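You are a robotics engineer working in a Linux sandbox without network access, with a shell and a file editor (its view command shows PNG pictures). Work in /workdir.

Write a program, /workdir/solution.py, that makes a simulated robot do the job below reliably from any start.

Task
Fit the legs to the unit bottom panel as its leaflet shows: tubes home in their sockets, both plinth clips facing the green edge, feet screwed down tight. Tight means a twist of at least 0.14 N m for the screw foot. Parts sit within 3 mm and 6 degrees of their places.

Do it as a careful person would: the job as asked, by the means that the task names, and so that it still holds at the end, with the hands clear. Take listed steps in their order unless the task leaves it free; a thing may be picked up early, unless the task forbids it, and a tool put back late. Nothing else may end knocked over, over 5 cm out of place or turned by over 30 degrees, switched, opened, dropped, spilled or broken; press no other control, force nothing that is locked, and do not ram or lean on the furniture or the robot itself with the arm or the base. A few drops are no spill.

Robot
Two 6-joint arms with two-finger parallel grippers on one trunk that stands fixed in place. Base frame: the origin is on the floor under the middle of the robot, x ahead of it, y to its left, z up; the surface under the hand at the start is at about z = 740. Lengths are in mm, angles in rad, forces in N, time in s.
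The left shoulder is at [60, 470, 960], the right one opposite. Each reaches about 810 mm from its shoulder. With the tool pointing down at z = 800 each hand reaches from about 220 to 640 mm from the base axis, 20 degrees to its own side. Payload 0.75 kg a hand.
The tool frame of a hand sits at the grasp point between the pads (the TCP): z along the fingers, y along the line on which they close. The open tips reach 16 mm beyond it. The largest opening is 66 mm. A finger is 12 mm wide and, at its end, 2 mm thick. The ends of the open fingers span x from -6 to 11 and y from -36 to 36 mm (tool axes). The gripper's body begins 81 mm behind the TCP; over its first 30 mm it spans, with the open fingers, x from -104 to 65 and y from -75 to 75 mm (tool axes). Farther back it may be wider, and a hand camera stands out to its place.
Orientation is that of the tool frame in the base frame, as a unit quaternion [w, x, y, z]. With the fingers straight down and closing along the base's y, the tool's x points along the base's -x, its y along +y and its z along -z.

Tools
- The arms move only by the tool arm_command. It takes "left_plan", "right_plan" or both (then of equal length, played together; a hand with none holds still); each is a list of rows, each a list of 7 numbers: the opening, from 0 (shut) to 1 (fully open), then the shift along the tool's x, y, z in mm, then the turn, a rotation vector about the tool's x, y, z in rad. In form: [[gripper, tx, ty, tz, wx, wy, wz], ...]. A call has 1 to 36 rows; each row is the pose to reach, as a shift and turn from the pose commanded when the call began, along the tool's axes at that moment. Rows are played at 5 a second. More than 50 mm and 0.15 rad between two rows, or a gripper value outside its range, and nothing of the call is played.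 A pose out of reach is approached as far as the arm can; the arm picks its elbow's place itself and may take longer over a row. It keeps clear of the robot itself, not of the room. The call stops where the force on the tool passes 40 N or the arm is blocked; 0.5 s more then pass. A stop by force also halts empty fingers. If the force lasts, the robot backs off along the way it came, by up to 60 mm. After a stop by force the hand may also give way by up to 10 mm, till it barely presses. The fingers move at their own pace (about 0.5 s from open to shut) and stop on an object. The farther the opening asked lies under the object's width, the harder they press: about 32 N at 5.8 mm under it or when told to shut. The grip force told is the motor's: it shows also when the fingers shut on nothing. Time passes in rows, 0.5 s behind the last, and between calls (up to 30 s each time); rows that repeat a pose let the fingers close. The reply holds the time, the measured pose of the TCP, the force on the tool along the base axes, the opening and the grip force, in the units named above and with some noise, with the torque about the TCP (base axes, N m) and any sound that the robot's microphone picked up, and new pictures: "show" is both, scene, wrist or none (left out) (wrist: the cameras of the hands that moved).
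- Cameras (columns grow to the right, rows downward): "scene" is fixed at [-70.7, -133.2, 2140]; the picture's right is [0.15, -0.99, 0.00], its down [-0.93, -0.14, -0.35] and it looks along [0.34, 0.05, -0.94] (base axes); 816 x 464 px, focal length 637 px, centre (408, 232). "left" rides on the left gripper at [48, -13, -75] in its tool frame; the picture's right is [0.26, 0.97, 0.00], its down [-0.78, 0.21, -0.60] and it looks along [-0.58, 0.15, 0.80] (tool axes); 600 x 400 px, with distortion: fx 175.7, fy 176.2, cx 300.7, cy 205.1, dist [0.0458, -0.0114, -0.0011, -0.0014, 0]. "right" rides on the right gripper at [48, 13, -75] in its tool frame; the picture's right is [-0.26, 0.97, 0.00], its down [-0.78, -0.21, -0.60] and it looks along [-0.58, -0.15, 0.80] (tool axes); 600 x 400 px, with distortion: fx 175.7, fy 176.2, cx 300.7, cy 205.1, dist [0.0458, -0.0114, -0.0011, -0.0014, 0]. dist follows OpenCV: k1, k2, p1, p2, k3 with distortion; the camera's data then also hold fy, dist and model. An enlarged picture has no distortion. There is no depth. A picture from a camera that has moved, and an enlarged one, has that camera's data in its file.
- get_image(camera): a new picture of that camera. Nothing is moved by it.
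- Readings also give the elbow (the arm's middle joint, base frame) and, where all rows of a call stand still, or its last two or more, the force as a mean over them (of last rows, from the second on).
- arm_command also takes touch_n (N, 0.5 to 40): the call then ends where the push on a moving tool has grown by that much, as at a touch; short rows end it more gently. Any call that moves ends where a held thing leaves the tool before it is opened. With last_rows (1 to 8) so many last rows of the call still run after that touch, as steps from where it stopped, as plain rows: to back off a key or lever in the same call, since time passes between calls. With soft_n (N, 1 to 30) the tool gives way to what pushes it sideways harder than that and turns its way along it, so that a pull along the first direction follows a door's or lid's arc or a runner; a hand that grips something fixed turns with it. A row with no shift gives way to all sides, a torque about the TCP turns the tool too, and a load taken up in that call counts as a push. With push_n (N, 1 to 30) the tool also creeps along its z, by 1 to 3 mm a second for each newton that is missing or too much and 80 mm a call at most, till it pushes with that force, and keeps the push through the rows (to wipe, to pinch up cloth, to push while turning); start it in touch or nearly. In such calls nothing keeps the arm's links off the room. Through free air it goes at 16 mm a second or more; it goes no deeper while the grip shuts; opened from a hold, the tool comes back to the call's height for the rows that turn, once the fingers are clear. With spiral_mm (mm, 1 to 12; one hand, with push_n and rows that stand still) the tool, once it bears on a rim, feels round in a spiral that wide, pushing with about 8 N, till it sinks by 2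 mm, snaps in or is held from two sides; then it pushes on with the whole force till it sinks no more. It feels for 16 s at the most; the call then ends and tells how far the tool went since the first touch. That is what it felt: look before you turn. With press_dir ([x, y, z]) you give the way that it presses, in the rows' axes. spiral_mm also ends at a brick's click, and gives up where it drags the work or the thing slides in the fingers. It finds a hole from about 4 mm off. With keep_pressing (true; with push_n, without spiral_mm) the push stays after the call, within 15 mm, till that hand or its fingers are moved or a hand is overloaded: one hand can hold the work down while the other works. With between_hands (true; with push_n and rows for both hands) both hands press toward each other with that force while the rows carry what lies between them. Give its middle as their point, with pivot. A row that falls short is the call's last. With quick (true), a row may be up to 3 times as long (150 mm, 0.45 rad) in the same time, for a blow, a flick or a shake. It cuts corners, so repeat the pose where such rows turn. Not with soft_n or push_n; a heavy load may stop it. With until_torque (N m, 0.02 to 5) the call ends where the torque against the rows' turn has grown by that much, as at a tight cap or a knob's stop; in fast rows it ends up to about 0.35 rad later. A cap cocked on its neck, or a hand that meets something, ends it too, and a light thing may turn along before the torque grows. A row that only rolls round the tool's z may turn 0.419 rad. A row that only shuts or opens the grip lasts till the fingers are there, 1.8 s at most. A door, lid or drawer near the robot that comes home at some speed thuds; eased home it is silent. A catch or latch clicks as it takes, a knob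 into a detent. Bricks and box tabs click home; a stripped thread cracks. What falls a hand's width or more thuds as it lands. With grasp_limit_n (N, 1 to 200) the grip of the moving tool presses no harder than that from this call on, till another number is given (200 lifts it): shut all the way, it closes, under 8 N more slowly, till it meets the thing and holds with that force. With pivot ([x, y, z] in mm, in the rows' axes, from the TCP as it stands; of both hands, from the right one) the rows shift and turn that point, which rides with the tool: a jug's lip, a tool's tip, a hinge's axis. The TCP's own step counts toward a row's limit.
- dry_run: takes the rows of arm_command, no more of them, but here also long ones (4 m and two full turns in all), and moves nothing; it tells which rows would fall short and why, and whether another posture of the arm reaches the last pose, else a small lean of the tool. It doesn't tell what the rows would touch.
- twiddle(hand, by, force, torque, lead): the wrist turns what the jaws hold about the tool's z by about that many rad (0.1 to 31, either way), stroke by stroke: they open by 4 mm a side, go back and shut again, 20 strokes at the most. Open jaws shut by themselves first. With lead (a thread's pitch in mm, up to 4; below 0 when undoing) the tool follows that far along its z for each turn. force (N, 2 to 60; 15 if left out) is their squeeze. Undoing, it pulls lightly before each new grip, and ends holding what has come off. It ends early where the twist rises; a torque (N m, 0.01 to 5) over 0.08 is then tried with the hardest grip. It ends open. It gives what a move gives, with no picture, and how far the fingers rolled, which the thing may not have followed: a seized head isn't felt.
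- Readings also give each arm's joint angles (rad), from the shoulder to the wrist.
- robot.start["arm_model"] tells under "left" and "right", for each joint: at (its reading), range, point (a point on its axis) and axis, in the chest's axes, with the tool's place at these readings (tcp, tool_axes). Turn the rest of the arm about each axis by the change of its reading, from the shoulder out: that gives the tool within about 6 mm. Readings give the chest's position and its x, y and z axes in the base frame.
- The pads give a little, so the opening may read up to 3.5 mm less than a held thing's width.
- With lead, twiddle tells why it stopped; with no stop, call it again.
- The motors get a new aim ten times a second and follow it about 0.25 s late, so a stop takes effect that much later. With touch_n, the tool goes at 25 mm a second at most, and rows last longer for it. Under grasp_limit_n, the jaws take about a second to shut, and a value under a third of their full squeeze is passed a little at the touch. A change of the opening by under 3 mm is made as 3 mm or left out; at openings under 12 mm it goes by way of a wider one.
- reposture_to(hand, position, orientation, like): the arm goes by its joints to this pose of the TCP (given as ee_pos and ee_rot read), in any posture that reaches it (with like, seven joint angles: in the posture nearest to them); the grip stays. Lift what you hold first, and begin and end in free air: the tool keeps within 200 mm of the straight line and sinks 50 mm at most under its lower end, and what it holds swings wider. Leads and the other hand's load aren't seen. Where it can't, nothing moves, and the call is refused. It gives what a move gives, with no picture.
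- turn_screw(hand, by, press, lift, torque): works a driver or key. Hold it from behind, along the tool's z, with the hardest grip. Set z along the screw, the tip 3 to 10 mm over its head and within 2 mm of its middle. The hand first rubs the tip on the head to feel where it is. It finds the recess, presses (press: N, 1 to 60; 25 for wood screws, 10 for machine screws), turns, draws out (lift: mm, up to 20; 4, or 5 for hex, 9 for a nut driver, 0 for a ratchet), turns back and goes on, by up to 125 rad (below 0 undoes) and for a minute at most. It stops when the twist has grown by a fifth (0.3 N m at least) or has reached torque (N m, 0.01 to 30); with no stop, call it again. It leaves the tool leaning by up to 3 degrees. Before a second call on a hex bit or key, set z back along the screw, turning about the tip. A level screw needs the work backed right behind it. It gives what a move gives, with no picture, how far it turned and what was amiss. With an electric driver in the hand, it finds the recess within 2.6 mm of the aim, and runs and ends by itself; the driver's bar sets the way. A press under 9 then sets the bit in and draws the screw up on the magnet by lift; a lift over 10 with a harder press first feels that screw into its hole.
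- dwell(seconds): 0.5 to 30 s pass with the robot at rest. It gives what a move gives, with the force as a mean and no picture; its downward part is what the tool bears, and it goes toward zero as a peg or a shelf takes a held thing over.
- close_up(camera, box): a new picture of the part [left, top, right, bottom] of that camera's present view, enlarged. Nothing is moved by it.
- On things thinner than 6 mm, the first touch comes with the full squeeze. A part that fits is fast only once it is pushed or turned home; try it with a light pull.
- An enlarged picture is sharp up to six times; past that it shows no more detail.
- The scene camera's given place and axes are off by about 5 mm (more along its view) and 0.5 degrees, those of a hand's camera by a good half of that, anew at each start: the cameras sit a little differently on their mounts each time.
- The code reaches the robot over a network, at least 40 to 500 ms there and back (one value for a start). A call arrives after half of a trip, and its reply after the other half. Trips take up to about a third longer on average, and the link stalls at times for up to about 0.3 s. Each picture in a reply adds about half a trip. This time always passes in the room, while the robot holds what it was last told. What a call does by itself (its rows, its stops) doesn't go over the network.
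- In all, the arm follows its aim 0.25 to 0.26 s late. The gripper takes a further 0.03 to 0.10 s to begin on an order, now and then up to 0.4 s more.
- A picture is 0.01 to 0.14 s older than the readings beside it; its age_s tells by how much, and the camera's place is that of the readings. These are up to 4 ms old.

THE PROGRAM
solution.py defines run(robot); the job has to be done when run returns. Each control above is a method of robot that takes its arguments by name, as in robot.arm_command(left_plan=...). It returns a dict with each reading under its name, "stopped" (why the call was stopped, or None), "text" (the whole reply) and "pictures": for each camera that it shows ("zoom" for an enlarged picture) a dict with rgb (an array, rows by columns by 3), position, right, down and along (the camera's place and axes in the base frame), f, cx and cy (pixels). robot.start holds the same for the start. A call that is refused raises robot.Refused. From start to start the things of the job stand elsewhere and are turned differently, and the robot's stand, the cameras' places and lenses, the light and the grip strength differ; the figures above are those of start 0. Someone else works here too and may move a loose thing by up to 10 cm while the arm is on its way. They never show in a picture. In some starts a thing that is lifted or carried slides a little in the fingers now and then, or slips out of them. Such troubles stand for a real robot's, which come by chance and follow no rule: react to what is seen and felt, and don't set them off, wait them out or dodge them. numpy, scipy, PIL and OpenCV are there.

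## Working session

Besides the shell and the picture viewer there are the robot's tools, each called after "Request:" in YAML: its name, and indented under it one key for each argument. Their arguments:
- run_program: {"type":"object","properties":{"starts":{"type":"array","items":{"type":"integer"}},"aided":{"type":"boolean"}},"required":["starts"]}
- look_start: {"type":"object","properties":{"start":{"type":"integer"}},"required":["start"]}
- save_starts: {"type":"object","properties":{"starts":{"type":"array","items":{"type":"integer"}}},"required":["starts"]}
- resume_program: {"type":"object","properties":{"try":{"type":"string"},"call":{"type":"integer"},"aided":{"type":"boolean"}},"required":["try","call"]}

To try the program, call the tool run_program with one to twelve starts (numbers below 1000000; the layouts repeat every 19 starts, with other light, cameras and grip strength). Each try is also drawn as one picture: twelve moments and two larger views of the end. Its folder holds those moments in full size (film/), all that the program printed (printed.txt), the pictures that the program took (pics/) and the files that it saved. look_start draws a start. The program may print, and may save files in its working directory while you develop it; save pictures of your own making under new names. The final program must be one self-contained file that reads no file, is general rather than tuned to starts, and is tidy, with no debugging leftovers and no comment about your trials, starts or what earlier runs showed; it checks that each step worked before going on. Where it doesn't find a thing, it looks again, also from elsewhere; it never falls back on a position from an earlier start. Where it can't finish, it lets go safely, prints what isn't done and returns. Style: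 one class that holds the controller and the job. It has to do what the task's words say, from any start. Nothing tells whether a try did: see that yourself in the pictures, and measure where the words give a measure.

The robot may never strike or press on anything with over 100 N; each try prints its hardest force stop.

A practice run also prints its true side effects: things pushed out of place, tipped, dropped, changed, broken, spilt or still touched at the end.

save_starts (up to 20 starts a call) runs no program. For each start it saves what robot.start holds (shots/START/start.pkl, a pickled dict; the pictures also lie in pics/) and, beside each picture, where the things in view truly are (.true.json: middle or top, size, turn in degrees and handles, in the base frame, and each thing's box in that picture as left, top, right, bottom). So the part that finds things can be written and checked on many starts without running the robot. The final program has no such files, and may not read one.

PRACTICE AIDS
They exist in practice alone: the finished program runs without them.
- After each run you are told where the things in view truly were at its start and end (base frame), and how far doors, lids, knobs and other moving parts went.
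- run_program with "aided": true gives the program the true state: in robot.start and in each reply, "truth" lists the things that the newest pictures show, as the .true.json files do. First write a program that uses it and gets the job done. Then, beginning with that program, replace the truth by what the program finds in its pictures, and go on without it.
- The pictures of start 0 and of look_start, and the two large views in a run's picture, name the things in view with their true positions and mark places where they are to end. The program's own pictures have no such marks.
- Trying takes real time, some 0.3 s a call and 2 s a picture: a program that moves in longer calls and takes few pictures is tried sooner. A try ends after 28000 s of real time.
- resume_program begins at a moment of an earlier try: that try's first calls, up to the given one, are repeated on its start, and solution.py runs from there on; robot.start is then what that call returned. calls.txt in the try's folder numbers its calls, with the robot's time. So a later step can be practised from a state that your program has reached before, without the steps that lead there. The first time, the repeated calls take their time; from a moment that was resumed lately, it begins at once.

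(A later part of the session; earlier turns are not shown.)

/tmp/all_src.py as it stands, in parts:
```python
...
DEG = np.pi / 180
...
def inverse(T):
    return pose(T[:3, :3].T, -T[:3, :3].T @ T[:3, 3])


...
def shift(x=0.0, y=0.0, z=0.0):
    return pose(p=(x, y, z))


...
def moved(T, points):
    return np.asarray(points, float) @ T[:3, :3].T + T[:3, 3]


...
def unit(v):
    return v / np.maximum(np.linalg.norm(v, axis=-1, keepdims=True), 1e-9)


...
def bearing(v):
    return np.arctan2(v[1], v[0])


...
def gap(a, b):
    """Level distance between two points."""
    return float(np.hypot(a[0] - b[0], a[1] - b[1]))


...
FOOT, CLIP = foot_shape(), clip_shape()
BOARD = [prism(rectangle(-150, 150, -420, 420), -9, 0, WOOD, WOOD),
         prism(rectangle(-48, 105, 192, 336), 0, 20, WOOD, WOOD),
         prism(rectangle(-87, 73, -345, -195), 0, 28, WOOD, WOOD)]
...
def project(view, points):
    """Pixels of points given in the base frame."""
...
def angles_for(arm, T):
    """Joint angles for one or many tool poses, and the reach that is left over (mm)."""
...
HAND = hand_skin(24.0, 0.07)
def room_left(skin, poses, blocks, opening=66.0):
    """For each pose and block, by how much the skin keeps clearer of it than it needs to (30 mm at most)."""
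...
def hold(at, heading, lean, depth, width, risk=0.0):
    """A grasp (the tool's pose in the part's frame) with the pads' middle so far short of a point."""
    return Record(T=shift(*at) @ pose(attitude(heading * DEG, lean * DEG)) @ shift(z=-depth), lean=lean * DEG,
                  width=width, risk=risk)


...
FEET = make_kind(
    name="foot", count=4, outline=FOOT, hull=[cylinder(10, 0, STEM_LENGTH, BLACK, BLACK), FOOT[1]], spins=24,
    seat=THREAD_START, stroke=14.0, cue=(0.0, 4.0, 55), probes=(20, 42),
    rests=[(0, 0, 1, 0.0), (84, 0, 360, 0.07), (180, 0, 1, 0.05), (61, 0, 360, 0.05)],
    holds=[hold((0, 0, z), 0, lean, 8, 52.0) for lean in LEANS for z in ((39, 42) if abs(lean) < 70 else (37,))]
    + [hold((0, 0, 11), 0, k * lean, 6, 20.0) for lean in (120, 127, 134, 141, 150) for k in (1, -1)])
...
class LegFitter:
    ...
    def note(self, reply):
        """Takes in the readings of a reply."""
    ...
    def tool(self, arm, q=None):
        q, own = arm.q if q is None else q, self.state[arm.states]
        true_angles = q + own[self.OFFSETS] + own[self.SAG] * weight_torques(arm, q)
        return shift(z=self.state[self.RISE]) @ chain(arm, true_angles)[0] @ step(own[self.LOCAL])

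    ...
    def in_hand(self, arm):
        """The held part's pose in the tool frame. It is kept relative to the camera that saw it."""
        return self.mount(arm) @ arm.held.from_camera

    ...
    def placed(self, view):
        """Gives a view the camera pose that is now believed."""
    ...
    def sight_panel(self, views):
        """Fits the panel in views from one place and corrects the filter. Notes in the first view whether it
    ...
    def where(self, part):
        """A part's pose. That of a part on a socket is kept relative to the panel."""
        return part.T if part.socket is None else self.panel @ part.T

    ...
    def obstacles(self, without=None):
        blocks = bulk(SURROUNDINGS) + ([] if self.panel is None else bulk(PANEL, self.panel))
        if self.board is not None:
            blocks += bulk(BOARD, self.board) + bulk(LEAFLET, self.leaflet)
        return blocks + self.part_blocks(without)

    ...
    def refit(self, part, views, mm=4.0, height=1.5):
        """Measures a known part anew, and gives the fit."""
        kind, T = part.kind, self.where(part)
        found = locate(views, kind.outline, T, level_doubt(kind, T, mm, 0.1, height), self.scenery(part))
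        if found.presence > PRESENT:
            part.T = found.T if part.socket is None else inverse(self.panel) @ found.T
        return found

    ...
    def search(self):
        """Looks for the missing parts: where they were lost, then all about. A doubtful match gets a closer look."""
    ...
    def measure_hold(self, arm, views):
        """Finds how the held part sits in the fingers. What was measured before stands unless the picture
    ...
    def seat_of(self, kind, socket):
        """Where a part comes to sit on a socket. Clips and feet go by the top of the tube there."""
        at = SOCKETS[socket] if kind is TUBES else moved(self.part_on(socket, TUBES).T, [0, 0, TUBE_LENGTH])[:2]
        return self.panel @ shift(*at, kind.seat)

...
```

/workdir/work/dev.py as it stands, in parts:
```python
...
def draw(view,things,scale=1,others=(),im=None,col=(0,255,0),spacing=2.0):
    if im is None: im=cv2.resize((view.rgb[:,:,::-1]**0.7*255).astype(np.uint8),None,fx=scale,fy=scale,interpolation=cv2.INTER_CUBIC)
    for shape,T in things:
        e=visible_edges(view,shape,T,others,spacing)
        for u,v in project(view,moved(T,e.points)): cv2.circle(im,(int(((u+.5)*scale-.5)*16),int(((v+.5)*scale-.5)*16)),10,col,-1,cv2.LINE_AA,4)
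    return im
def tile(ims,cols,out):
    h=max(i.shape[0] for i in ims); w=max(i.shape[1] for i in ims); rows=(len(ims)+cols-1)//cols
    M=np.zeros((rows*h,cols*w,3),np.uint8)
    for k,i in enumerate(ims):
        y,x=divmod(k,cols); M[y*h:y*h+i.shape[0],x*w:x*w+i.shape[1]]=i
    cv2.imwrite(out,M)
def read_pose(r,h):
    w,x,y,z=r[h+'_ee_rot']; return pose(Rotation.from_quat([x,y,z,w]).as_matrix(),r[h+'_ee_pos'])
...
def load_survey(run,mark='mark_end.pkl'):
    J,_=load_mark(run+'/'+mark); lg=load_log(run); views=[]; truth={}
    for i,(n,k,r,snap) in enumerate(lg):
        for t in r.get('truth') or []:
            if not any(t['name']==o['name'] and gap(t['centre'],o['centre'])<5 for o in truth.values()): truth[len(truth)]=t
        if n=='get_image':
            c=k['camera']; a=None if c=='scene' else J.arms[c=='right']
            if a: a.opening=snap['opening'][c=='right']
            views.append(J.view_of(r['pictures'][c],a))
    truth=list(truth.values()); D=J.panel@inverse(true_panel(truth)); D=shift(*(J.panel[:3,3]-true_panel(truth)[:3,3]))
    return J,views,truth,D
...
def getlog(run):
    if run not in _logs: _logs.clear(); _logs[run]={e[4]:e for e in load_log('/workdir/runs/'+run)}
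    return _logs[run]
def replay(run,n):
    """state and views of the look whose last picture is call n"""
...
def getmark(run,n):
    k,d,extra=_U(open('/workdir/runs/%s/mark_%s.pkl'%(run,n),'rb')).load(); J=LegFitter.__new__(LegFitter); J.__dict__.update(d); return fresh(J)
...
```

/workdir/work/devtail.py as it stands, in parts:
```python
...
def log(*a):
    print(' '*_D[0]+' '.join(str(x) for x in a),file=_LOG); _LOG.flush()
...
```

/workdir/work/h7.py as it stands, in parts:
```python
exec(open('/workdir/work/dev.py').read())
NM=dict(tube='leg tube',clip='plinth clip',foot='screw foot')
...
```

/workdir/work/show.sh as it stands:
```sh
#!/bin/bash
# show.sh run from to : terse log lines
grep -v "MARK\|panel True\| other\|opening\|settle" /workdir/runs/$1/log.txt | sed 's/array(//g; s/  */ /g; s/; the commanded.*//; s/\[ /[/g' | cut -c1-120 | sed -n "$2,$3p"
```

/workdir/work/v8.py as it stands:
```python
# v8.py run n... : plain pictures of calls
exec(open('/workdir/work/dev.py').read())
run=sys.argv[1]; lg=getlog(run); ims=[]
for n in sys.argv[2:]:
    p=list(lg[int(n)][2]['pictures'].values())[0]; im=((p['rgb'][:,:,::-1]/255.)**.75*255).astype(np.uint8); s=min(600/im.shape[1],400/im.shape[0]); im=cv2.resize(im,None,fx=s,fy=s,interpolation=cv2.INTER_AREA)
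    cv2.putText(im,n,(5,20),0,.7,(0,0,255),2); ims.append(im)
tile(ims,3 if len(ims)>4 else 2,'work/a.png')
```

View /workdir/work/a.png

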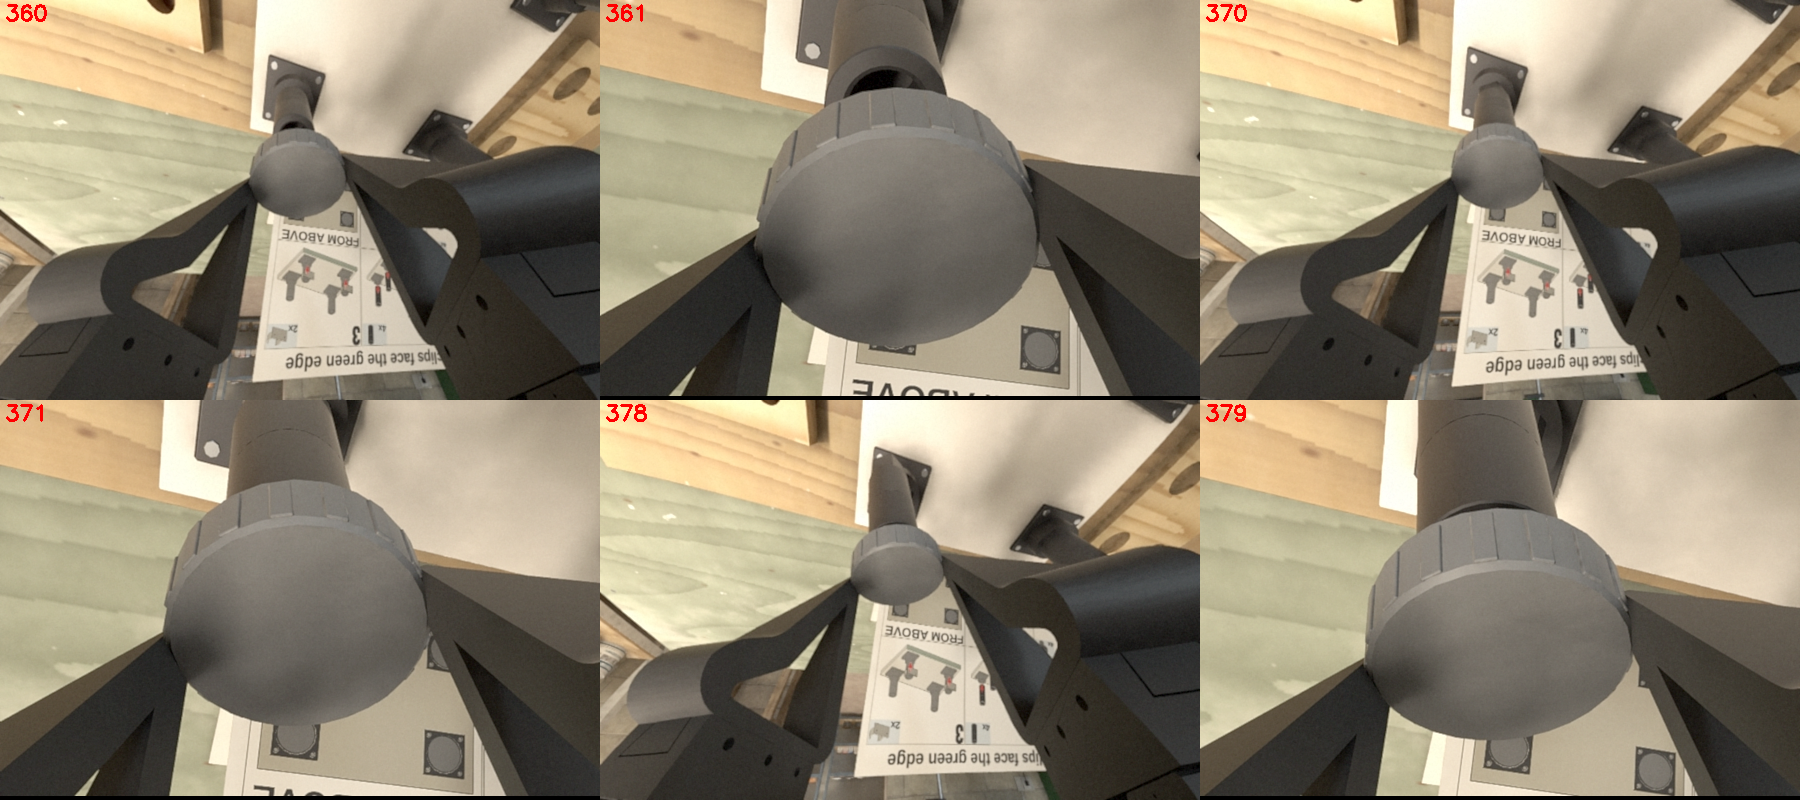

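```bash
cd /workdir; echo 37; work/show.sh 024_start37 1 400 | grep -B8 -A6 "force on the\|lower False" | cut -c1-110; echo 39;  work/show.sh 024_start39 1 400 | grep -B6 -A12 "no room"| cut -c1-110
```

```text
37
 plan ('right', 'lean 40 w 34', 'cost 9.1', [397.4, 61.9, 815.1]), '->', 3, None)
 refit tube 0.83 0.85/447 [0.7 0.2 -0.7 -0.2 0.3 0. ] 
 hold 0.84/297 [0.5 0.4 0.3 0.6 0.1 -0. ] 
 hex 
 put_on #52
 hold 0.93/252 [-0.2 -0. -0. -0. 0.1 0. ] 
 hex 
 run_up 2 [-0.4 0.2 0.3 0.2]
 #58 lower False tube [0.3 0.9 19.8 0.2] F [0.3 1. 1.7]
 hold 0.95/267 [0. -0. -0. -0. -0. 0.] 
 hex 
 run_up 2 [-0.1 -0.2 0.5 0.3]
 #66 lower True tube [1.4 -0.2 -0.2 0.2] F [1.7 1.8 3.1]
 refit tube 0.91 0.92/376 [2. 0.4 -0.3 0.1 -0.5 -0. ] 
 seated tube True [2. 0.4 -0.3] yaw -0.0
--
 refit tube 0.86 0.92/20 [-1. -0.3 0.3 -0.1 0.5 -0. ] 
 run_up 3 [-0.5 -0.2 -0.3 0.2]
 #149 lower True clip [-0.3 -0.4 -0.1 0.3] F [1.2 -0.1 3.3]
 refit clip 0.88 0.96/489 [-0.9 -0.6 0.2 -1. -2.2 -0.6] 
 seated clip True [-0.9 -1. 0.2] yaw -0.6
BRING clip 0
 plan ('left', 'lean 20 w 43', 'cost 25.5', [630.8, 430.7, 764. ]), '->', 0, None)
 refit clip 0.83 0.92/662 [0.3 0.7 1.6 -0.2 -0.3 -0.4] 
 #160 STOPPED stopped in row 1 (left hand): the force on the tool passed its limit at 50 N (the readings are f
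 TROUBLE #161 the fingers missed a clip
RECOVER
BRING clip 0
 plan ('left', 'lean 10 w 43', 'cost 15.8', [631.6, 430.5, 765.6]), '->', 0, None)
 refit clip 0.86 0.95/726 [-4.6 -5. -0. -0.1 0.4 -5.6] 
 #173 panel False 0.86 0.95/726 [-4.6 -5. -0. -0.1 0.4 -5.6]
39
 plan ('right', 'lean 59 w 52', 'cost 20.0', [436. , -250.8, 770. ]), '->', 0, None)
 #244 panel False 0.76 0.85/294 [-0. 0.7 0.5 0.2 -0.3 -0. ]
 refit foot 0.85 0.91/337 [-2.1 0.4 -1.8 -0.1 0.5 0. ] 
 #249 panel False 0.94 0.94/131 [-1.2 -1.1 -0.2 1.1 1. 0. ]
 hold 0.64/220 [0.6 1.2 -0.3 2.9 -1.1 -0. ] 
 put_on #249
 TROUBLE #249 no room for the hand
RECOVER
 put_down #252
 #255 panel False 0.00 0.00/0 [0. 0. 0. 0. 0. 0.]
 hold 0.81/241 [-0. 0.1 0.2 -2.5 0.2 0. ] 
 #261 panel False 0.00 0.00/0 [0. 0. 0. 0. 0. 0.]
 refit foot 0.32 0.40/310 [-3.3 -0.8 -1.3 0.3 3.7 0. ] 
 refit foot 0.32 0.40/304 [-3.4 -0.8 -1.3 0.1 3.8 0. ] 
 TROUBLE #261 a foot is not where it was
RECOVER
BRING foot 0
 LOOK_ON foot 0
 refit foot 0.14 0.15/313 [0.7 1. -0.6 -0.1 0.4 0. ] 
```

```bash
cd /workdir; echo 33; work/show.sh 024_start33 1 400 | grep -B4 -A3 "lower False\|TROUBLE" | cut -c1-100; echo 34; python3 - <<'E'
exec(open('/workdir/work/dev.py').read())
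for run in ('024_start34','024_start37'):
    lg=getlog(run); last=None
    for n in sorted(lg):
        if lg[n][0]=='get_image' and lg[n][3]:
            J,_,_=replay(run,n)
            if J.board is None: continue
            p=np.r_[J.panel[:2,3],bearing(J.panel[:3,0])/DEG]
            if last is None or np.abs(p-last).max()>2: print(n,p.round(1),end=' | '); last=p
    print()
E
```

```text
33
 put_on #32
 hold 0.85/363 [-0.2 0. -0. 0. 0.1 0. ] 
 hex 
 run_up 2 [-0.1 0.1 0.1 0.2]
 #38 lower False tube [0.8 -1.9 19.8 0.2] F [1.6 0. 3.2]
 hold 0.85/356 [-0. 0. 0. 0. 0. 0.] 
 hex 
 run_up 4 [0.1 0.4 0.6 0.3]
--
 put_on #122
 hold 0.85/555 [-0. 0.1 -0. -0. 0. -0.1] 
 refit tube 0.94 0.94/204 [-0. -0.8 -0.9 -0.5 0.2 -0. ] 
 run_up 4 [0.1 -0.8 -1.3 0.4]
 #130 lower False clip [0.4 -1.7 71.7 0.5] F [0.1 -1. 1.8]
 hold 0.87/569 [-0. -0. -0. -0. 0. -0.1] 
 refit tube 0.96 0.96/192 [0.1 -0.2 -0.1 -0. -0. -0. ] 
 run_up 4 [0.3 -0.6 1.9 0.3]
--
BRING foot 3
 plan ('right', 'lean 59 w 52', 'cost 18.2', [424.3, -325.4, 770.4]), '->', 3, None)
 #169 panel False 0.91 0.94/225 [0.1 0.1 1.9 -0.1 0.7 0.9]
 refit foot 0.66 0.76/355 [0.8 2.3 3.4 2.4 0.3 0. ] 
 TROUBLE #172 the fingers missed a foot
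RECOVER
BRING foot 3
 plan ('right', 'lean 10 w 52', 'cost 18.2', [506.1, -240.9, 772.5]), '->', None, [376.9, -12. , 789
--
 plan ('right', 'lean 29 w 52', 'cost 6.0', [425.2, -324.1, 773.8]), '->', 2, None)
 #276 panel False 0.00 0.00/0 [0. 0. 0. 0. 0. 0.]
 refit foot 0.04 0.06/334 [1.8 -7.4 1.2 0.4 0.1 -0. ] 
 refit foot 0.08 0.09/312 [38.8 -3. 5. 0.2 0.1 0. ] 
 TROUBLE #276 a foot is not where it was
RECOVER
BRING foot 2
 LOOK_ON foot 2
--
 put_on #374
 hold 0.81/313 [-0.1 0. -0. 0. 0.1 -0. ] 
 refit tube 0.91 0.92/221 [-0.5 0.7 1.2 -0. -0.4 -0. ] 
 run_up 3 [-0.7 -0.2 -1.7 0.4]
 #381 lower False foot [-0. -0.6 11.9 0.3] F [0.3 1.4 1.4]
 hold 0.81/306 [-0. -0. -0. -0. 0. 0.] 
 refit tube 0.90 0.92/208 [-0.3 0.7 -0.2 0.5 0.3 0. ] 
 run_up 4 [-0.1 -0.4 -0. 0.2]
34
25 [483.5  92.7  -0. ] | 278 [480.2  93.5   1.1] | 498 [472.7  90.4  -1.8] | 515 [472.7  88.1  -1.9] | 
25 [489.2  94.1  -2.1] | 209 [487.2  93.4  -1.9] | 473 [477.4  86.   -7.1] | 496 [475.7  84.   -7.4] | 
```

```bash
cd /workdir; grep -v "MARK\|opening\| other" runs/024_start37/log.txt | awk '/TIGHTEN/{c++} c==3' | sed 's/array(//g; s/  */ /g; s/; the commanded.*//; s/\[ /[/g' | cut -c1-100 | grep -v STOPPED | head -40; grep window runs/024_*/log.txt | awk '{print $5"/"$6}' | sort | uniq -c | sort -k2 | awk '{printf "%s:%s ",$2,$1}'
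```

```text
TIGHTEN 3
 window right lean 45 95
 #365 panel True 0.91 0.95/481 [0.2 0. -0.1 0. 0. 0. ]
 refit foot 0.74 0.83/266 [1.2 2.6 -1.1 0.7 -1.7 0. ] 
 settle [-0.6 0.2 -0.6 0.6] -> 0 [-0.6 0.2 -0.6 0.6]
 #368 stroke 135 of 90 True F [-6.9 -10.5 -0.7] M [7. 2. 9.] t 652.4
 settle [-0.6 -0.1 -0.3 0.6] -> 0 [-0.6 -0.1 -0.3 0.6]
 #372 stroke 136 of 90 True F [-5.1 -7.1 -0.3] M [-11. 10. 11.] t 662.4
 settle [-0.8 -1.2 -1.6 0.4] -> 2 [1. -0.6 -0.4 0.7]
 #378 stroke 135 of 90 True F [-5.8 -10.7 -1.3] M [1. -1. 10.] t 673.1
 settle [-0.3 -0.1 -1.5 0.7] -> 1 [-0.9 -0.1 0.8 0.2]
 #383 stroke 137 of 90 True F [-6.4 -9.5 -0.8] M [10. -3. 9.] t 683.5
 settle [0.3 0.2 1.5 0.2] -> 1 [0.9 0.4 1.4 0.4]
 #388 stroke 137 of 90 True F [-6.9 -9.2 -0.6] M [3. 0. 9.] t 694.5
 settle [-1.3 -0.5 -0.6 0.3] -> 0 [-1.3 -0.5 -0.6 0.3]
 #392 stroke 137 of 90 True F [-7.2 -9.6 0. ] M [4. 1. 10.] t 704.0
 settle [-1.2 -0.5 -0.6 0.1] -> 0 [-1.2 -0.5 -0.6 0.1]
 #396 stroke 137 of 90 True F [-5.4 -8.7 -1.1] M [12. -5. 11.] t 713.5
 settle [-0.3 -1. -1.3 0.3] -> 0 [-0.3 -1. -1.3 0.3]
 #400 stroke 138 of 90 True F [-6.8 -9.1 -1. ] M [8. 0. 6.] t 722.8
 settle [-0.7 -0.1 -0.7 0.2] -> 0 [-0.7 -0.1 -0.7 0.2]
 #404 stroke 138 of 90 True F [-6.6 -9.7 -0.2] M [5. 2. 7.] t 731.8
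 settle [-0.6 -0.7 -0.9 0.2] -> 0 [-0.6 -0.7 -0.9 0.2]
 #408 stroke 138 of 90 True F [-6.6 -9.5 -0.8] M [11. 1. 8.] t 741.4
 settle [-0.7 -0.1 -1.1 0.2] -> 0 [-0.7 -0.1 -1.1 0.2]
 #412 stroke 138 of 90 True F [-4.6 -8. 0.3] M [8. 7. 11.] t 751.3
 settle [-0.4 -0.9 -1.9 0.3] -> 1 [0.5 0.2 1.5 0.4]
 #417 stroke 138 of 90 True F [-7.1 -10.8 -0.7] M [2. 2. 10.] t 761.6
 settle [-0. 0.1 1.4 0.3] -> 0 [-0. 0.1 1.4 0.3]
 #421 stroke 138 of 90 True F [-7.5 -10.5 0.3] M [-12. 16. 9.] t 771.2
 settle [-0.1 0.6 2. 0.3] -> 1 [0.1 0.3 -1. 0.4]
 #426 stroke 139 of 90 True F [-5.7 -9.5 0.1] M [1. 2. 11.] t 781.3
 settle [-0.1 -0.6 -1.6 0.3] -> 2 [0.6 -0.4 -0.8 0.3]
 #432 stroke 138 of 90 True F [-8.6 -10.3 0. ] M [3. 4. 10.] t 792.3
 settle [-0.8 -0.3 -0.8 0.5] -> 0 [-0.8 -0.3 -0.8 0.5]
 #436 stroke 138 of 90 True F [-7. -10.7 0.2] M [6. 14. 18.] t 802.2
 settle [-0.1 0. -0.2 0.3] -> 0 [-0.1 0. -0.2 0.3]
 #440 stroke 18 of 90 False F [-7.1 -4.5 0.4] M [1. -8. -5.] t 809.8
 settle [4.1 3.1 13.8 1.6] -> 2 [1.5 -1.3 -0.5 0.9]
 #446 stroke 119 of 70 True F [-6.3 -9.5 1.9] M [18. 9. 98.] t 825.8
0/335:12 0/340:19 10/155:1 15/135:1 15/155:1 20/125:1 20/130:1 25/120:1 30/115:1 30/125:1 40/100:1 45/100:1 45/90:1 45/95:1 5/150:1 5/160:1 5/180:1 
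```

```bash
cd /workdir; cat > work/j2.py <<'E'
exec(open('/workdir/work/dev.py').read())
def why(J,arm,poses,opening,rise):
    out=[]
    for T in poses:
        q,reach=angles_for(arm,T); q2,reach2=angles_for(arm,shift(z=rise)@T)
        spare=np.minimum(q-arm.offsets-arm.limits[:,0],arm.limits[:,1]-q+arm.offsets).min()/DEG
        lean=np.arccos(-T[2,2])/DEG; room=room_left(HAND,T[None],J.obstacles(),opening).min()
        ex=[15-min(reach,reach2),2*(6-spare),16-min(q[4],q2[4])/DEG,abs(q[3])/DEG-125,lean-62,-2.5-room,(abs(T[2,1])-.3)*57]
        out.append(ex)
    out=np.array(out); k=out.max(1).argmin(); print('reach spare bend q4 lean room level',out[k].round(1))
for run,n,s in (('024_start39',249,0),('023_start11',218,2)):
    J,arm,views=replay(run,n); J.sight_panel(views); J.measure_hold(arm,views)
    why(J,arm,J.seat_of(FEET,s)@FEET.spins@inverse(J.in_hand(arm)),62,29)
    why(J,arm,J.seat_of(FEET,s)@FEET.spins@arm.held.hold.T,62,34)
E
python3 work/j2.py; python3 work/v8.py 024_start37 156 157 164 165 2>&1 | tail -1;  python3 - <<'E'
exec(open('/workdir/work/dev.py').read())
lg=getlog('024_start37')
for n in range(153,168):
    nm,k,r,snap,_=lg[n]
    if nm!='arm_command': print(n,nm,end=' | '); continue
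    h='left' if 'left_plan' in k else 'right'; P=np.array(k[h+'_plan'])
    print('\n',n,len(P),P[-1,:4].round(1),'pos',r[h+'_ee_pos'],'F',r[h+'_force'],r[h+'_opening'],end=' ')
E
```

```text
reach spare bend q4 lean room level [   7.2   -1.1  -10.8 -110.1   -4.1  -21.7  -15.1]
reach spare bend q4 lean room level [   0.8   -5.8   -4.9 -109.1   -2.   -22.3  -17.1]
reach spare bend q4 lean room level [-18.6 -16.6  -6.4 -68.5   0.3 -24.3 -17.1]
reach spare bend q4 lean room level [-11.7 -14.6  -9.7 -76.9  -2.  -24.5 -17.1]
IndexError: list index out of range
153 close_up | 
 154 20 [  1.  -80.6 511.5  78.2] pos [629.4, 458.9, 864.4] F [2.5, 0.6, 3.0] 65.7 155 get_image | 156 close_up | 
 157 8 [  1.    2.1   2.1 100.4] pos [628.7, 432.4, 782.3] F [-10.5, 2.8, 12.9] 66.1 
 158 1 [ 1.   2.9 -1.3 10.2] pos [628.8, 432.6, 782.2] F [-4.0, 4.3, 21.4] 66.1 
 159 1 [ 1.   3.5 -1.8 10.1] pos [628.9, 432.8, 782.2] F [-17.6, 3.7, 29.4] 66.1 
 160 1 [0. 0. 0. 0.] pos [626.2, 433.1, 777.2] F [0.6, -1.1, -2.9] 51.8 
 161 1 [1. 0. 0. 0.] pos [628.8, 432.9, 781.6] F [0.0, -1.1, -1.1] 64.8 
 162 14 [   1.   -68.6    3.5 -158.8] pos [626.2, 433.1, 943.4] F [1.4, 0.8, -2.5] 65.9 
 163 1 [1. 0. 0. 0.] pos [283.3, -499.2, 1022.5] F [-1.6, 0.6, -0.8] 65.5 
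 164 10 [   1.  -240.   -75.2   80.3] pos [503.9, 198.4, 955.5] F [7.5, -4.5, -0.3] 65.9 165 get_image | 
 166 12 [  1.  138.5 255.1  71.2] pos [631.0, 446.8, 867.3] F [2.5, -0.5, 1.5] 65.9 167 get_image | 
```

```bash
cd /workdir; f(){ grep -v "MARK\|opening\| other" runs/$1/log.txt | awk -v k=$2 '/TIGHTEN/{c++} c==k' | sed 's/array(//g; s/  */ /g; s/; the commanded.*//; s/\[ /[/g; s/stopped in//; s/the torque grew.*/torque/' | cut -c1-90 | grep -v settle | awk '/BRING/{exit} {print}' | tail -$3; }; f 024_start37 3 17; echo;  f 024_start34 4 22
```

```text
 #436 stroke 138 of 90 True F [-7. -10.7 0.2] M [6. 14. 18.] t 802.2
 #440 STOPPED  row 6 (right hand): torque
 #440 stroke 18 of 90 False F [-7.1 -4.5 0.4] M [1. -8. -5.] t 809.8
 #446 stroke 119 of 70 True F [-6.3 -9.5 1.9] M [18. 9. 98.] t 825.8
 #450 STOPPED  row 4 (right hand): torque
 #450 stroke 6 of 90 False F [-8.3 -4. -1. ] M [1. -10. 1.] t 832.5
 #455 STOPPED  row 25 (right hand): the held thing left the tool
 #455 stroke 122 of 70 False F [1.3 0.9 1.2] M [-2. 5. 0.] t 847.3
 #459 panel True 0.82 0.84/463 [-10.5 -8.1 0.3 -0. 0.1 -5.1]
 refit foot 0.84 0.92/295 [-0.3 -1.3 0.5 -1.9 0.8 -0. ] 
 #464 STOPPED  row 4 (right hand): torque
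 #464 stroke 6 of 90 False F [-5.6 -4. 0.8] M [5. -7. -4.] t 859.8
 #470 STOPPED  row 5 (right hand): torque
 #470 stroke 4 of 70 False F [-4.4 -2.7 -1.6] M [9. -18. 5.] t 867.2
 #474 panel True 0.93 0.95/548 [-1.1 -2. -0. -0. -0.1 -0.3]
 refit foot 0.61 0.73/293 [-0.7 1.2 -0.5 1.7 0.9 -0. ] 
thread None left -0.2

TIGHTEN 1
 window right lean 0 340
 #519 panel True 0.90 0.93/744 [0.7 0.8 -0.2 0.1 0. -0. ]
 refit foot 0.78 0.87/302 [0.2 0.3 0.4 0.6 -0.6 -0. ] 
 #527 stroke 334 of 335 True F [-4.5 -8.1 -0.5] M [10. -3. 10.] t 975.7
 #537 stroke 334 of 335 True F [-2.4 -3. 0.3] M [8. -6. 8.] t 990.5
 #547 stroke 334 of 335 True F [7.9 11.1 1. ] M [-11. 8. 12.] t 1005.6
 #557 stroke 334 of 335 True F [-0.6 -1.7 0.6] M [4. -2. 9.] t 1021.6
 #564 STOPPED  row 6 (right hand): torque
 #564 stroke 126 of 335 False F [-4.7 -6.1 0.6] M [13. -9. -13.] t 1033.3
 #570 STOPPED  row 5 (right hand): torque
 #570 stroke 8 of 70 False F [-6.2 -7.7 -2.8] M [19. -17. -6.] t 1041.7
 #574 panel True 0.88 0.90/375 [-0. 0.1 0.6 -0.2 0.1 0.3]
 refit foot 0.90 0.97/281 [-1.7 -0.2 -1.2 -0.6 1.7 0. ] 
thread None left -1.0
END calls 576 pics 124 t 1053.9 cpu 86
```

```bash
cd /workdir; cat > work/j3.py <<'E'
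exec(open('/workdir/work/dev.py').read())
lg=getlog(sys.argv[1])
for n in range(int(sys.argv[2]),int(sys.argv[3])):
    nm,k,r,snap,_=lg[n]
    if nm!='arm_command': print(n,nm); continue
    h='left' if 'left_plan' in k else 'right'; P=np.array(k[h+'_plan'])
    print(n,len(P),'g%.1f'%P[-1,0],'rot%d'%(np.linalg.norm(P[-1,4:])/DEG),'pos',np.round(r[h+'_ee_pos']).astype(int),'F',np.round(r[h+'_force']).astype(int),'M',np.round(np.array(r[h+'_wrist_torque'])*100).astype(int),r[h+'_opening'],r[h+'_finger_force'],(r['stopped'] or '')[11:60])
E
python3 work/j3.py 024_start37 435 457;  f(){ grep -v "MARK\|opening\| other" runs/$1/log.txt | awk -v k=$2 '/TIGHTEN/{c++} c==k' | sed 's/array(//g; s/  */ /g; s/; the commanded.*//; s/\[ /[/g; s/stopped in//; s/the torque grew.*/torque/' | cut -c1-90 | grep -v settle | awk '/BRING/{exit} {print}' | tail -$3; }; f 024_start34 3 16
```

```text
435 1 g0.7 rot0 pos [557 -11 886] F [-11  -7   0] M [6 3 0] 50.2 22.4 
436 14 g0.7 rot87 pos [552  -2 887] F [ -7 -11   0] M [ 6 14 18] 50.0 21.6 
437 1 g1.0 rot0 pos [553  -2 888] F [2 2 1] M [-2  4  1] 66.1 0.1 
438 14 g1.0 rot87 pos [558 -10 886] F [-10  -5   1] M [-9 -4 -9] 66.1 0.1 
439 1 g0.7 rot0 pos [558  -8 885] F [9 5 4] M [-15  18   9] 50.2 22.5 
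440 14 g0.7 rot87 pos [554 -10 889] F [-7 -4  0] M [ 1 -8 -5] 50.6 19.3 row 6 (right hand): the torque grew by the amount
441 1 g1.0 rot0 pos [554  -8 891] F [-4 -3  1] M [-3  7 -3] 65.5 0.0 
442 5 g1.0 rot21 pos [562  -7 900] F [-10  -6   1] M [-4 -1 -5] 65.5 0.1 
443 1 g1.0 rot2 pos [558  -9 888] F [-11  -7  -1] M [ 5  0 -5] 65.5 0.0 
444 1 g1.0 rot1 pos [559 -11 885] F [1 1 1] M [ 1  2 10] 65.5 0.1 
445 1 g0.0 rot0 pos [559 -12 885] F [-11  -6   0] M [ 17 -12  -1] 50.4 32.9 
446 25 g0.0 rot67 pos [550  -6 887] F [ -6 -10   2] M [18  9 98] 49.9 30.5 
447 1 g1.0 rot0 pos [549  -6 886] F [-5 -6  1] M [-4  0  0] 65.9 0.0 
448 11 g1.0 rot67 pos [557 -11 884] F [-10  -5   0] M [-1  0 -7] 65.9 0.1 
449 1 g0.7 rot0 pos [557 -11 885] F [-10  -6   0] M [ -1 -17  -8] 49.9 18.2 
450 14 g0.7 rot87 pos [551  -9 886] F [-8 -4 -1] M [  1 -10   1] 49.3 16.7 row 4 (right hand): the torque grew by the amount
451 1 g1.0 rot0 pos [552  -8 887] F [-5 -4  0] M [-5  0  6] 66.1 0.2 
452 4 g1.0 rot11 pos [557 -12 885] F [-11  -6   1] M [ 3 -7  6] 66.1 0.1 
453 1 g1.0 rot0 pos [558  -9 886] F [-11  -6   1] M [-1 -7  1] 66.1 0.1 
454 1 g0.0 rot0 pos [558  -9 886] F [-11  -8   1] M [ 8 -1 -4] 49.9 33.0 
455 25 g0.0 rot67 pos [560  -7 900] F [1 1 1] M [-2  5  0] 0.0 25.9 row 25 (right hand): the held thing left the tool
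456 1 g1.0 rot0 pos [560  -7 899] F [0 0 0] M [-10   0  -1] 66.1 0.0 
 #455 STOPPED  row 4 (right hand): torque
 #455 stroke 10 of 85 False F [-8. -5.8 -0.5] M [-2. -12. -5.] t 831.7
 #461 stroke 120 of 70 True F [-4.1 -8.8 0.7] M [1. -9. 78.] t 843.8
 #467 STOPPED  row 4 (right hand): torque
 #467 stroke 10 of 85 False F [-8.5 -6.6 -0.1] M [-4. -7. -4.] t 853.4
 #472 stroke 120 of 70 True F [-4.5 -8.8 0.6] M [12. 0. 71.] t 867.8
 #476 STOPPED  row 5 (right hand): torque
 #476 stroke 16 of 85 False F [-7.1 -5.1 -1.4] M [-2. -17. -1.] t 875.9
 #480 stroke 122 of 70 True F [-4.1 -8.5 -0.1] M [6. -9. 33.] t 891.5
 #486 STOPPED  row 13 (right hand): the held thing left the tool
 #486 stroke 133 of 85 False F [6. 7.4 1. ] M [-1. 15. 8.] t 905.1
 #492 STOPPED  row 14 (right hand): torque
 #492 stroke 42 of 70 False F [1.5 2.6 -1.2] M [-1. -11. 28.] t 920.0
 #496 panel True 0.74 0.76/481 [-8.8 -4.4 -0.6 -0.2 0.1 -2.9]
 refit foot 0.70 0.86/303 [-3.4 -2.2 0.6 -0.1 2.3 -0. ] 
thread None left 0.5
```

```bash
cd /workdir; cat > work/j4.py <<'E'
import sys,re,glob
for f in sorted(glob.glob('/workdir/runs/02[2-9]_*/log.txt')+glob.glob('/workdir/runs/03*_*/log.txt')):
    if len(sys.argv)>1 and not any(a in f for a in sys.argv[1:]): continue
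    out=[]; cur=None; slow=False
    for l in open(f):
        m=re.search(r'window (\w+) lean (\d+)',l)
        if m: cur=[int(m[2]),'']; out.append(cur)
        if 'opening' in l: 
            o=l.split()[1]
            if o=='0': slow=True
            if o=='47.0': slow=False
        m=re.search(r'stroke (-?\d+)(?: of \d+)? (True|False) F .* M \[(.*)\]',l)
        if m and cur:
            M=abs(float(m[3].split()[-1]))
            if m[2]=='True': cur[1]+=('S%d '%M if slow else '.' if M<30 else '(%d)'%M)
            else: cur[1]+=('s' if slow else 'q')+m[1]+' '
        if 'refit foot' in l and cur and cur[1]: cur[1]+='|'
        if 'thread' in l: cur=None
    s=[f'{a}:{b}' for a,b in out if a or not re.fullmatch(r'\.{4}q\d+ s\d+ \|',b)]
    print(f.split('/')[3][:3]+'/'+f.split('/')[3][9:],*[re.sub(r'\.{3,}',lambda m:'%d.'%len(m[0]),x) for x in s])
E
python3 work/j4.py
```

```text
022/10 45:15.q26 s3 | 20:11.q27 s4 |
022/11
022/12 15:11.q20 s1 | 0:4.q130 s3 |q8 s15 |q6 s15 |
022/15 0:4.q117 s12 |q4 s13 | 0:4.q119 s9 |q5 s13 |q6 s15 | 45:16.(33)q5 s17 | 5:9.q58 s2 |
022/16 5:9.q56 S99 q8 s1 | 45:16.q82 s5 | 5:9.q57 s2 |
022/2 30:11.(32)q8 s2 |
022/3 10:9.q143 S92 q6 s3 |
022/4 0:4.q138 s10 |q4 s11 |q4 s11 |
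022/5 0:4.q142 s7 |q8 s15 |q7 s11 |
022/6 25:12.q70 s2 | 0:4.q121 s8 |q10 s18 | 45:13.q81 s4 |
022/8 5:8.q128 s66  0:q10 s13 | 15:11.q78 s1 |
022/9 25:12.q68 s1 | 35:12.(30)q11 s12 |
023/0 10:10.q47 s2 |
023/1 20:11.q23 s1 |
023/11 45:13.q83 s4 | 25:12.q12 s2 |
023/12 15:11.q19 S80 q7 s3 | 0:4.q129 s4 |q19 s18 |q18 s19 |
023/13 25:12.q80 s4 |
023/14 0:4.q114 s8 |q6 s19 |q8 s17 | 35:12.q71 s6 |
023/17 20:12.q68 s1 | 40:14.(32)q10 s8 |
023/18 10:9.q99 s5 | 45:16.q84 s3 | 10:9.q103 s3 |
023/2 30:12.q15 s3 |
023/4 0: 0:4.q138 s8 |q10 s15 |
023/5 0:4.q140 s9 |q5 s11 |q6 s15 |
023/7 25:12.q69 s2 | 0:4.q137 s10 |q5 s10 |q7 s9 | 40:13.q89 s5 |
024/31 15:11.q22 S76 q6 s3 |
024/32 0:4.q137 s8 |q3 s12 | 25:12.q98 s2 |
024/33 30:13.q23 s2 |
024/34 45:17.q10 S78 q10 S71 q16 S33 q133 s42 |
024/35 5:9.q56 s3 | 45:15.q18 s0 | 5:8.q51 s3 |
024/36 20:11.(31)q12 s3 | 40:15.q18 s4 |
024/37 5:9.(35)q2 s5 | 45:16.q18 S98 q6 s122 |q6 s4 |
024/38 15:9.q107 s0 |
024/39 20:11.q92 s4 |
024/40 30:11.(30)q13 s1 |
024/41 10:9.q107 s5 |
024/42 0:4.q121 s9 |q8 s8 |q8 s16 |
```

```bash
cd /workdir; ls work/x*.py work/e*.py
```

```text
work/e1.py
work/e10.py
work/e2.py
work/e3.py
work/e4.py
work/e5.py
work/e6.py
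work/e7.py
work/e8.py
work/e9.py
work/ed.py
work/ex.py
work/x1.py
work/x2.py
work/x3.py
```

```bash
cd /workdir; cat > work/j5.py <<'E'
exec(open('/workdir/work/dev.py').read())
np.set_printoptions(precision=1)
for run in sys.argv[1:]:
    lg=getlog(run)
    for n in sorted(lg):
        nm,k,r,snap,_=lg[n]
        if nm!='arm_command' or k.get('until_torque')!=0.4: continue
        h='left' if 'left_plan' in k else 'right'; P=np.array(k[h+'_plan'])
        if np.abs(P[:,1:4]).max()<1e-6: continue
        ax=unit(P[-1,4:]); p=lg[n-1][2]; M0=np.array(p[h+'_wrist_torque']); R=read_pose(p,h)[:3,:3]
        print(run[:3],run[9:],n,'first turn %.1f off %d'%(np.linalg.norm(P[0,4:])/DEG,np.arccos(unit(P[0,4:])@ax)/DEG),'shift %.1f'%np.linalg.norm(P[0,1:4]),'M0z %.2f'%M0[2],'Mz %.2f'%r[h+'_wrist_torque'][2],(r['stopped'] or 'FREE')[:18].replace('stopped in',''),'dt %.1f'%(r['time_s']-p['time_s']),'op',p[h+'_opening'],p[h+'_finger_force'])
E
python3 work/j5.py 022_start16 022_start3 022_start8 023_start12 024_start31 024_start34 024_start35 024_start37 024_start38 024_start40; grep -h "torque grew" -A0 runs/024_start37/log.txt | head -1 | cut -c1-400
```

```text
022 16 262 first turn 2.2 off 70 shift 17.4 M0z 0.08 Mz 0.99 FREE dt 8.6 op 50.4 32.7
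022 16 272 first turn 2.3 off 68 shift 14.4 M0z 0.08 Mz 0.07  row 3 ( dt 1.3 op 50.4 33.3
022 16 454 first turn 2.5 off 45 shift 20.0 M0z 0.07 Mz 0.10  row 4 ( dt 2.0 op 50.2 33.4
022 16 548 first turn 1.8 off 15 shift 5.5 M0z -0.02 Mz 0.02  row 4 ( dt 1.4 op 50.4 32.9
022 3 268 first turn 2.8 off 67 shift 18.1 M0z 0.09 Mz 0.92 FREE dt 5.6 op 50.0 33.1
022 3 278 first turn 2.6 off 47 shift 10.7 M0z -0.03 Mz -0.01  row 4 ( dt 1.3 op 50.3 32.9
022 8 277 first turn 2.5 off 68 shift 17.6 M0z 0.08 Mz -0.06  row 24  dt 8.0 op 50.3 30.9
022 8 455 first turn 2.5 off 49 shift 16.8 M0z -0.02 Mz 0.08  row 3 ( dt 1.2 op 50.0 30.2
023 12 272 first turn 2.2 off 68 shift 18.8 M0z 0.09 Mz 0.80 FREE dt 6.4 op 50.8 20.7
023 12 281 first turn 2.2 off 52 shift 16.8 M0z -0.07 Mz 0.10  row 3 ( dt 1.5 op 50.8 21.3
024 31 313 first turn 2.4 off 51 shift 16.8 M0z 0.14 Mz 0.76 FREE dt 8.5 op 50.8 19.4
024 31 323 first turn 1.7 off 56 shift 12.9 M0z 0.06 Mz 0.08  row 4 ( dt 1.6 op 50.8 19.8
024 34 461 first turn 2.7 off 68 shift 21.0 M0z 0.12 Mz 0.78 FREE dt 5.8 op 50.5 20.5
024 34 472 first turn 1.8 off 55 shift 16.7 M0z 0.11 Mz 0.71 FREE dt 9.0 op 50.8 21.1
024 34 480 first turn 1.6 off 38 shift 16.7 M0z 0.02 Mz 0.33 FREE dt 11.1 op 50.8 21.1
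024 34 492 first turn 2.7 off 37 shift 16.3 M0z -0.02 Mz 0.28  row 14  dt 6.4 op 47.8 20.9
024 35 261 first turn 2.5 off 46 shift 16.1 M0z -0.01 Mz -0.04  row 4 ( dt 1.7 op 50.3 32.6
024 35 435 first turn 2.7 off 45 shift 19.2 M0z -0.03 Mz -0.01  row 3 ( dt 1.5 op 50.0 33.0
024 35 528 first turn 1.6 off 68 shift 12.1 M0z 0.05 Mz 0.26  row 4 ( dt 1.7 op 50.0 33.2
024 37 261 first turn 1.1 off 52 shift 7.6 M0z 0.06 Mz -0.02  row 5 ( dt 1.5 op 50.2 32.6
024 37 446 first turn 2.6 off 68 shift 17.8 M0z -0.01 Mz 0.98 FREE dt 10.1 op 50.4 32.9
024 37 455 first turn 1.9 off 63 shift 15.1 M0z -0.04 Mz 0.00  row 25  dt 9.9 op 49.9 33.0
024 37 470 first turn 2.6 off 48 shift 16.3 M0z -0.12 Mz 0.05  row 5 ( dt 1.7 op 50.2 33.5
024 38 269 first turn 2.6 off 67 shift 17.5 M0z 0.04 Mz 0.04  row 3 ( dt 1.1 op 50.3 33.1
024 40 413 first turn 2.2 off 48 shift 10.9 M0z 0.08 Mz 0.14  row 4 ( dt 1.3 op 50.2 32.3
 #255 STOPPED stopped in row 3 (left hand): the torque grew by the amount asked; the commanded pose is now the measured one
```

```bash
cd /workdir; cat > work/j6.py <<'E'
exec(open('/workdir/work/dev.py').read())
run='024_start37'; lg=getlog(run); ims=[]
for n in (156,168):
    J,arm,views=replay(run,n); p=min(J.parts,key=lambda p:gap(J.where(p)[:3,3],[631,431])); J.sight_panel(views); J.refit(p,views)
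    print(n,views[0].sighted,p.T[:3,3].round(1),bearing(p.T[:3,0])/DEG,p.T[2,2])
    im=draw(views[1],[(CLIP,p.T)])
    if n==156:
        a=J.arms[0]; r=lg[157][2]; J.note(r); T=J.tool(a); print('tool',T[:3,3],(inverse(p.T)@T).round(2))
        for k in (-1,1):
            for u,v in project(views[1],moved(T,[[x,k*33,16] for x in range(-6,7,2)])): cv2.circle(im,(int(u),int(v)),3,(0,0,255),-1)
    s=600/max(im.shape); ims.append(cv2.resize(im,None,fx=s,fy=s,interpolation=cv2.INTER_AREA))
    ims.append(draw(views[0],[(CLIP,p.T)],1))
tile(ims,2,'work/a.png')
E
python3 work/j6.py
```

```text
156 True [632.4 424.  749.6] -83.93428063145936 0.9999717004979548
tool [633.45 427.91 780.71] [[-0.92  0.2   0.34 -3.57]
 [ 0.19  0.98 -0.07  1.61]
 [-0.34  0.   -0.94 31.11]
 [ 0.    0.    0.    1.  ]]
168 True [626.9 428.1 749.5] -89.56871268333734 0.9999935494309369
```

View /workdir/work/a.png

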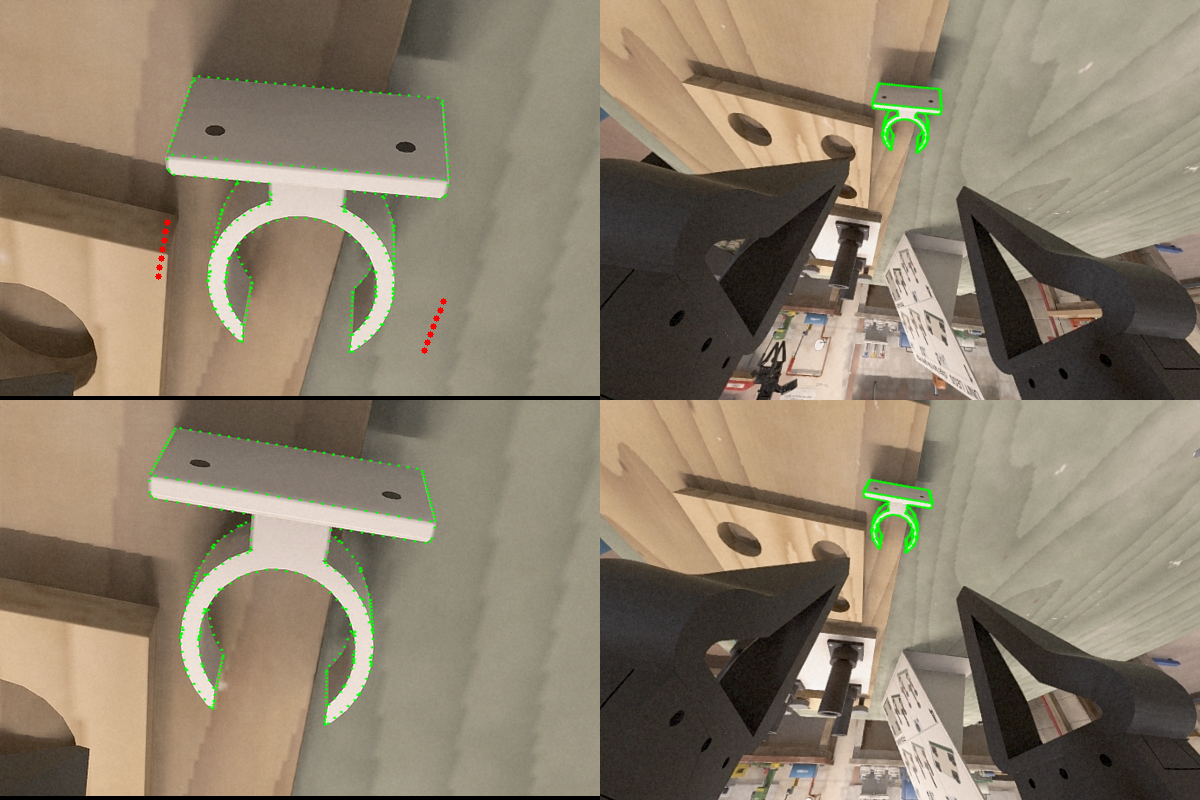

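```bash
cd /workdir; cat > work/j7.py <<'E'
exec(open('/workdir/work/dev.py').read())
ims=[]
for run,n in (('024_start37',156),('024_start37',165),('024_start35',None),('024_start40',None)):
    lg=getlog(run); Jm=getmark(run,'end')
    if n is None:
        ns=[k for k in sorted(lg) if lg[k][0]=='get_image' and lg[k][1]['camera']=='left']; n=ns[2]
    J,arm,views=replay(run,n)
    if J.board is None:
        k=min(int(f.split('_')[-1][:-4]) for f in glob.glob(f'/workdir/runs/{run}/mark_[0-9]*.pkl')); M=getmark(run,k); J.board=M.board; J.state=M.state; J.placed(views[0])
    print(run,J.board[:3,3],bearing(J.board[:3,0])/DEG, J.panel[:3,3])
    ims.append(draw(views[0],[(BOARD,J.board)],1.4))
tile(ims,2,'work/a.png')
E
python3 work/j7.py
```

```text
024_start37 [481.24  94.37 749.  ] -2.0 [489.15  94.02 767.  ]
024_start37 [481.24  94.37 749.  ] -2.0 [489.33  94.01 767.  ]
024_start35 [478.75  86.16 749.  ] 0.0 [487.96  84.71 767.  ]
024_start40 [417.77 141.46 749.  ] 0.5 [428.55 139.68 767.  ]
```

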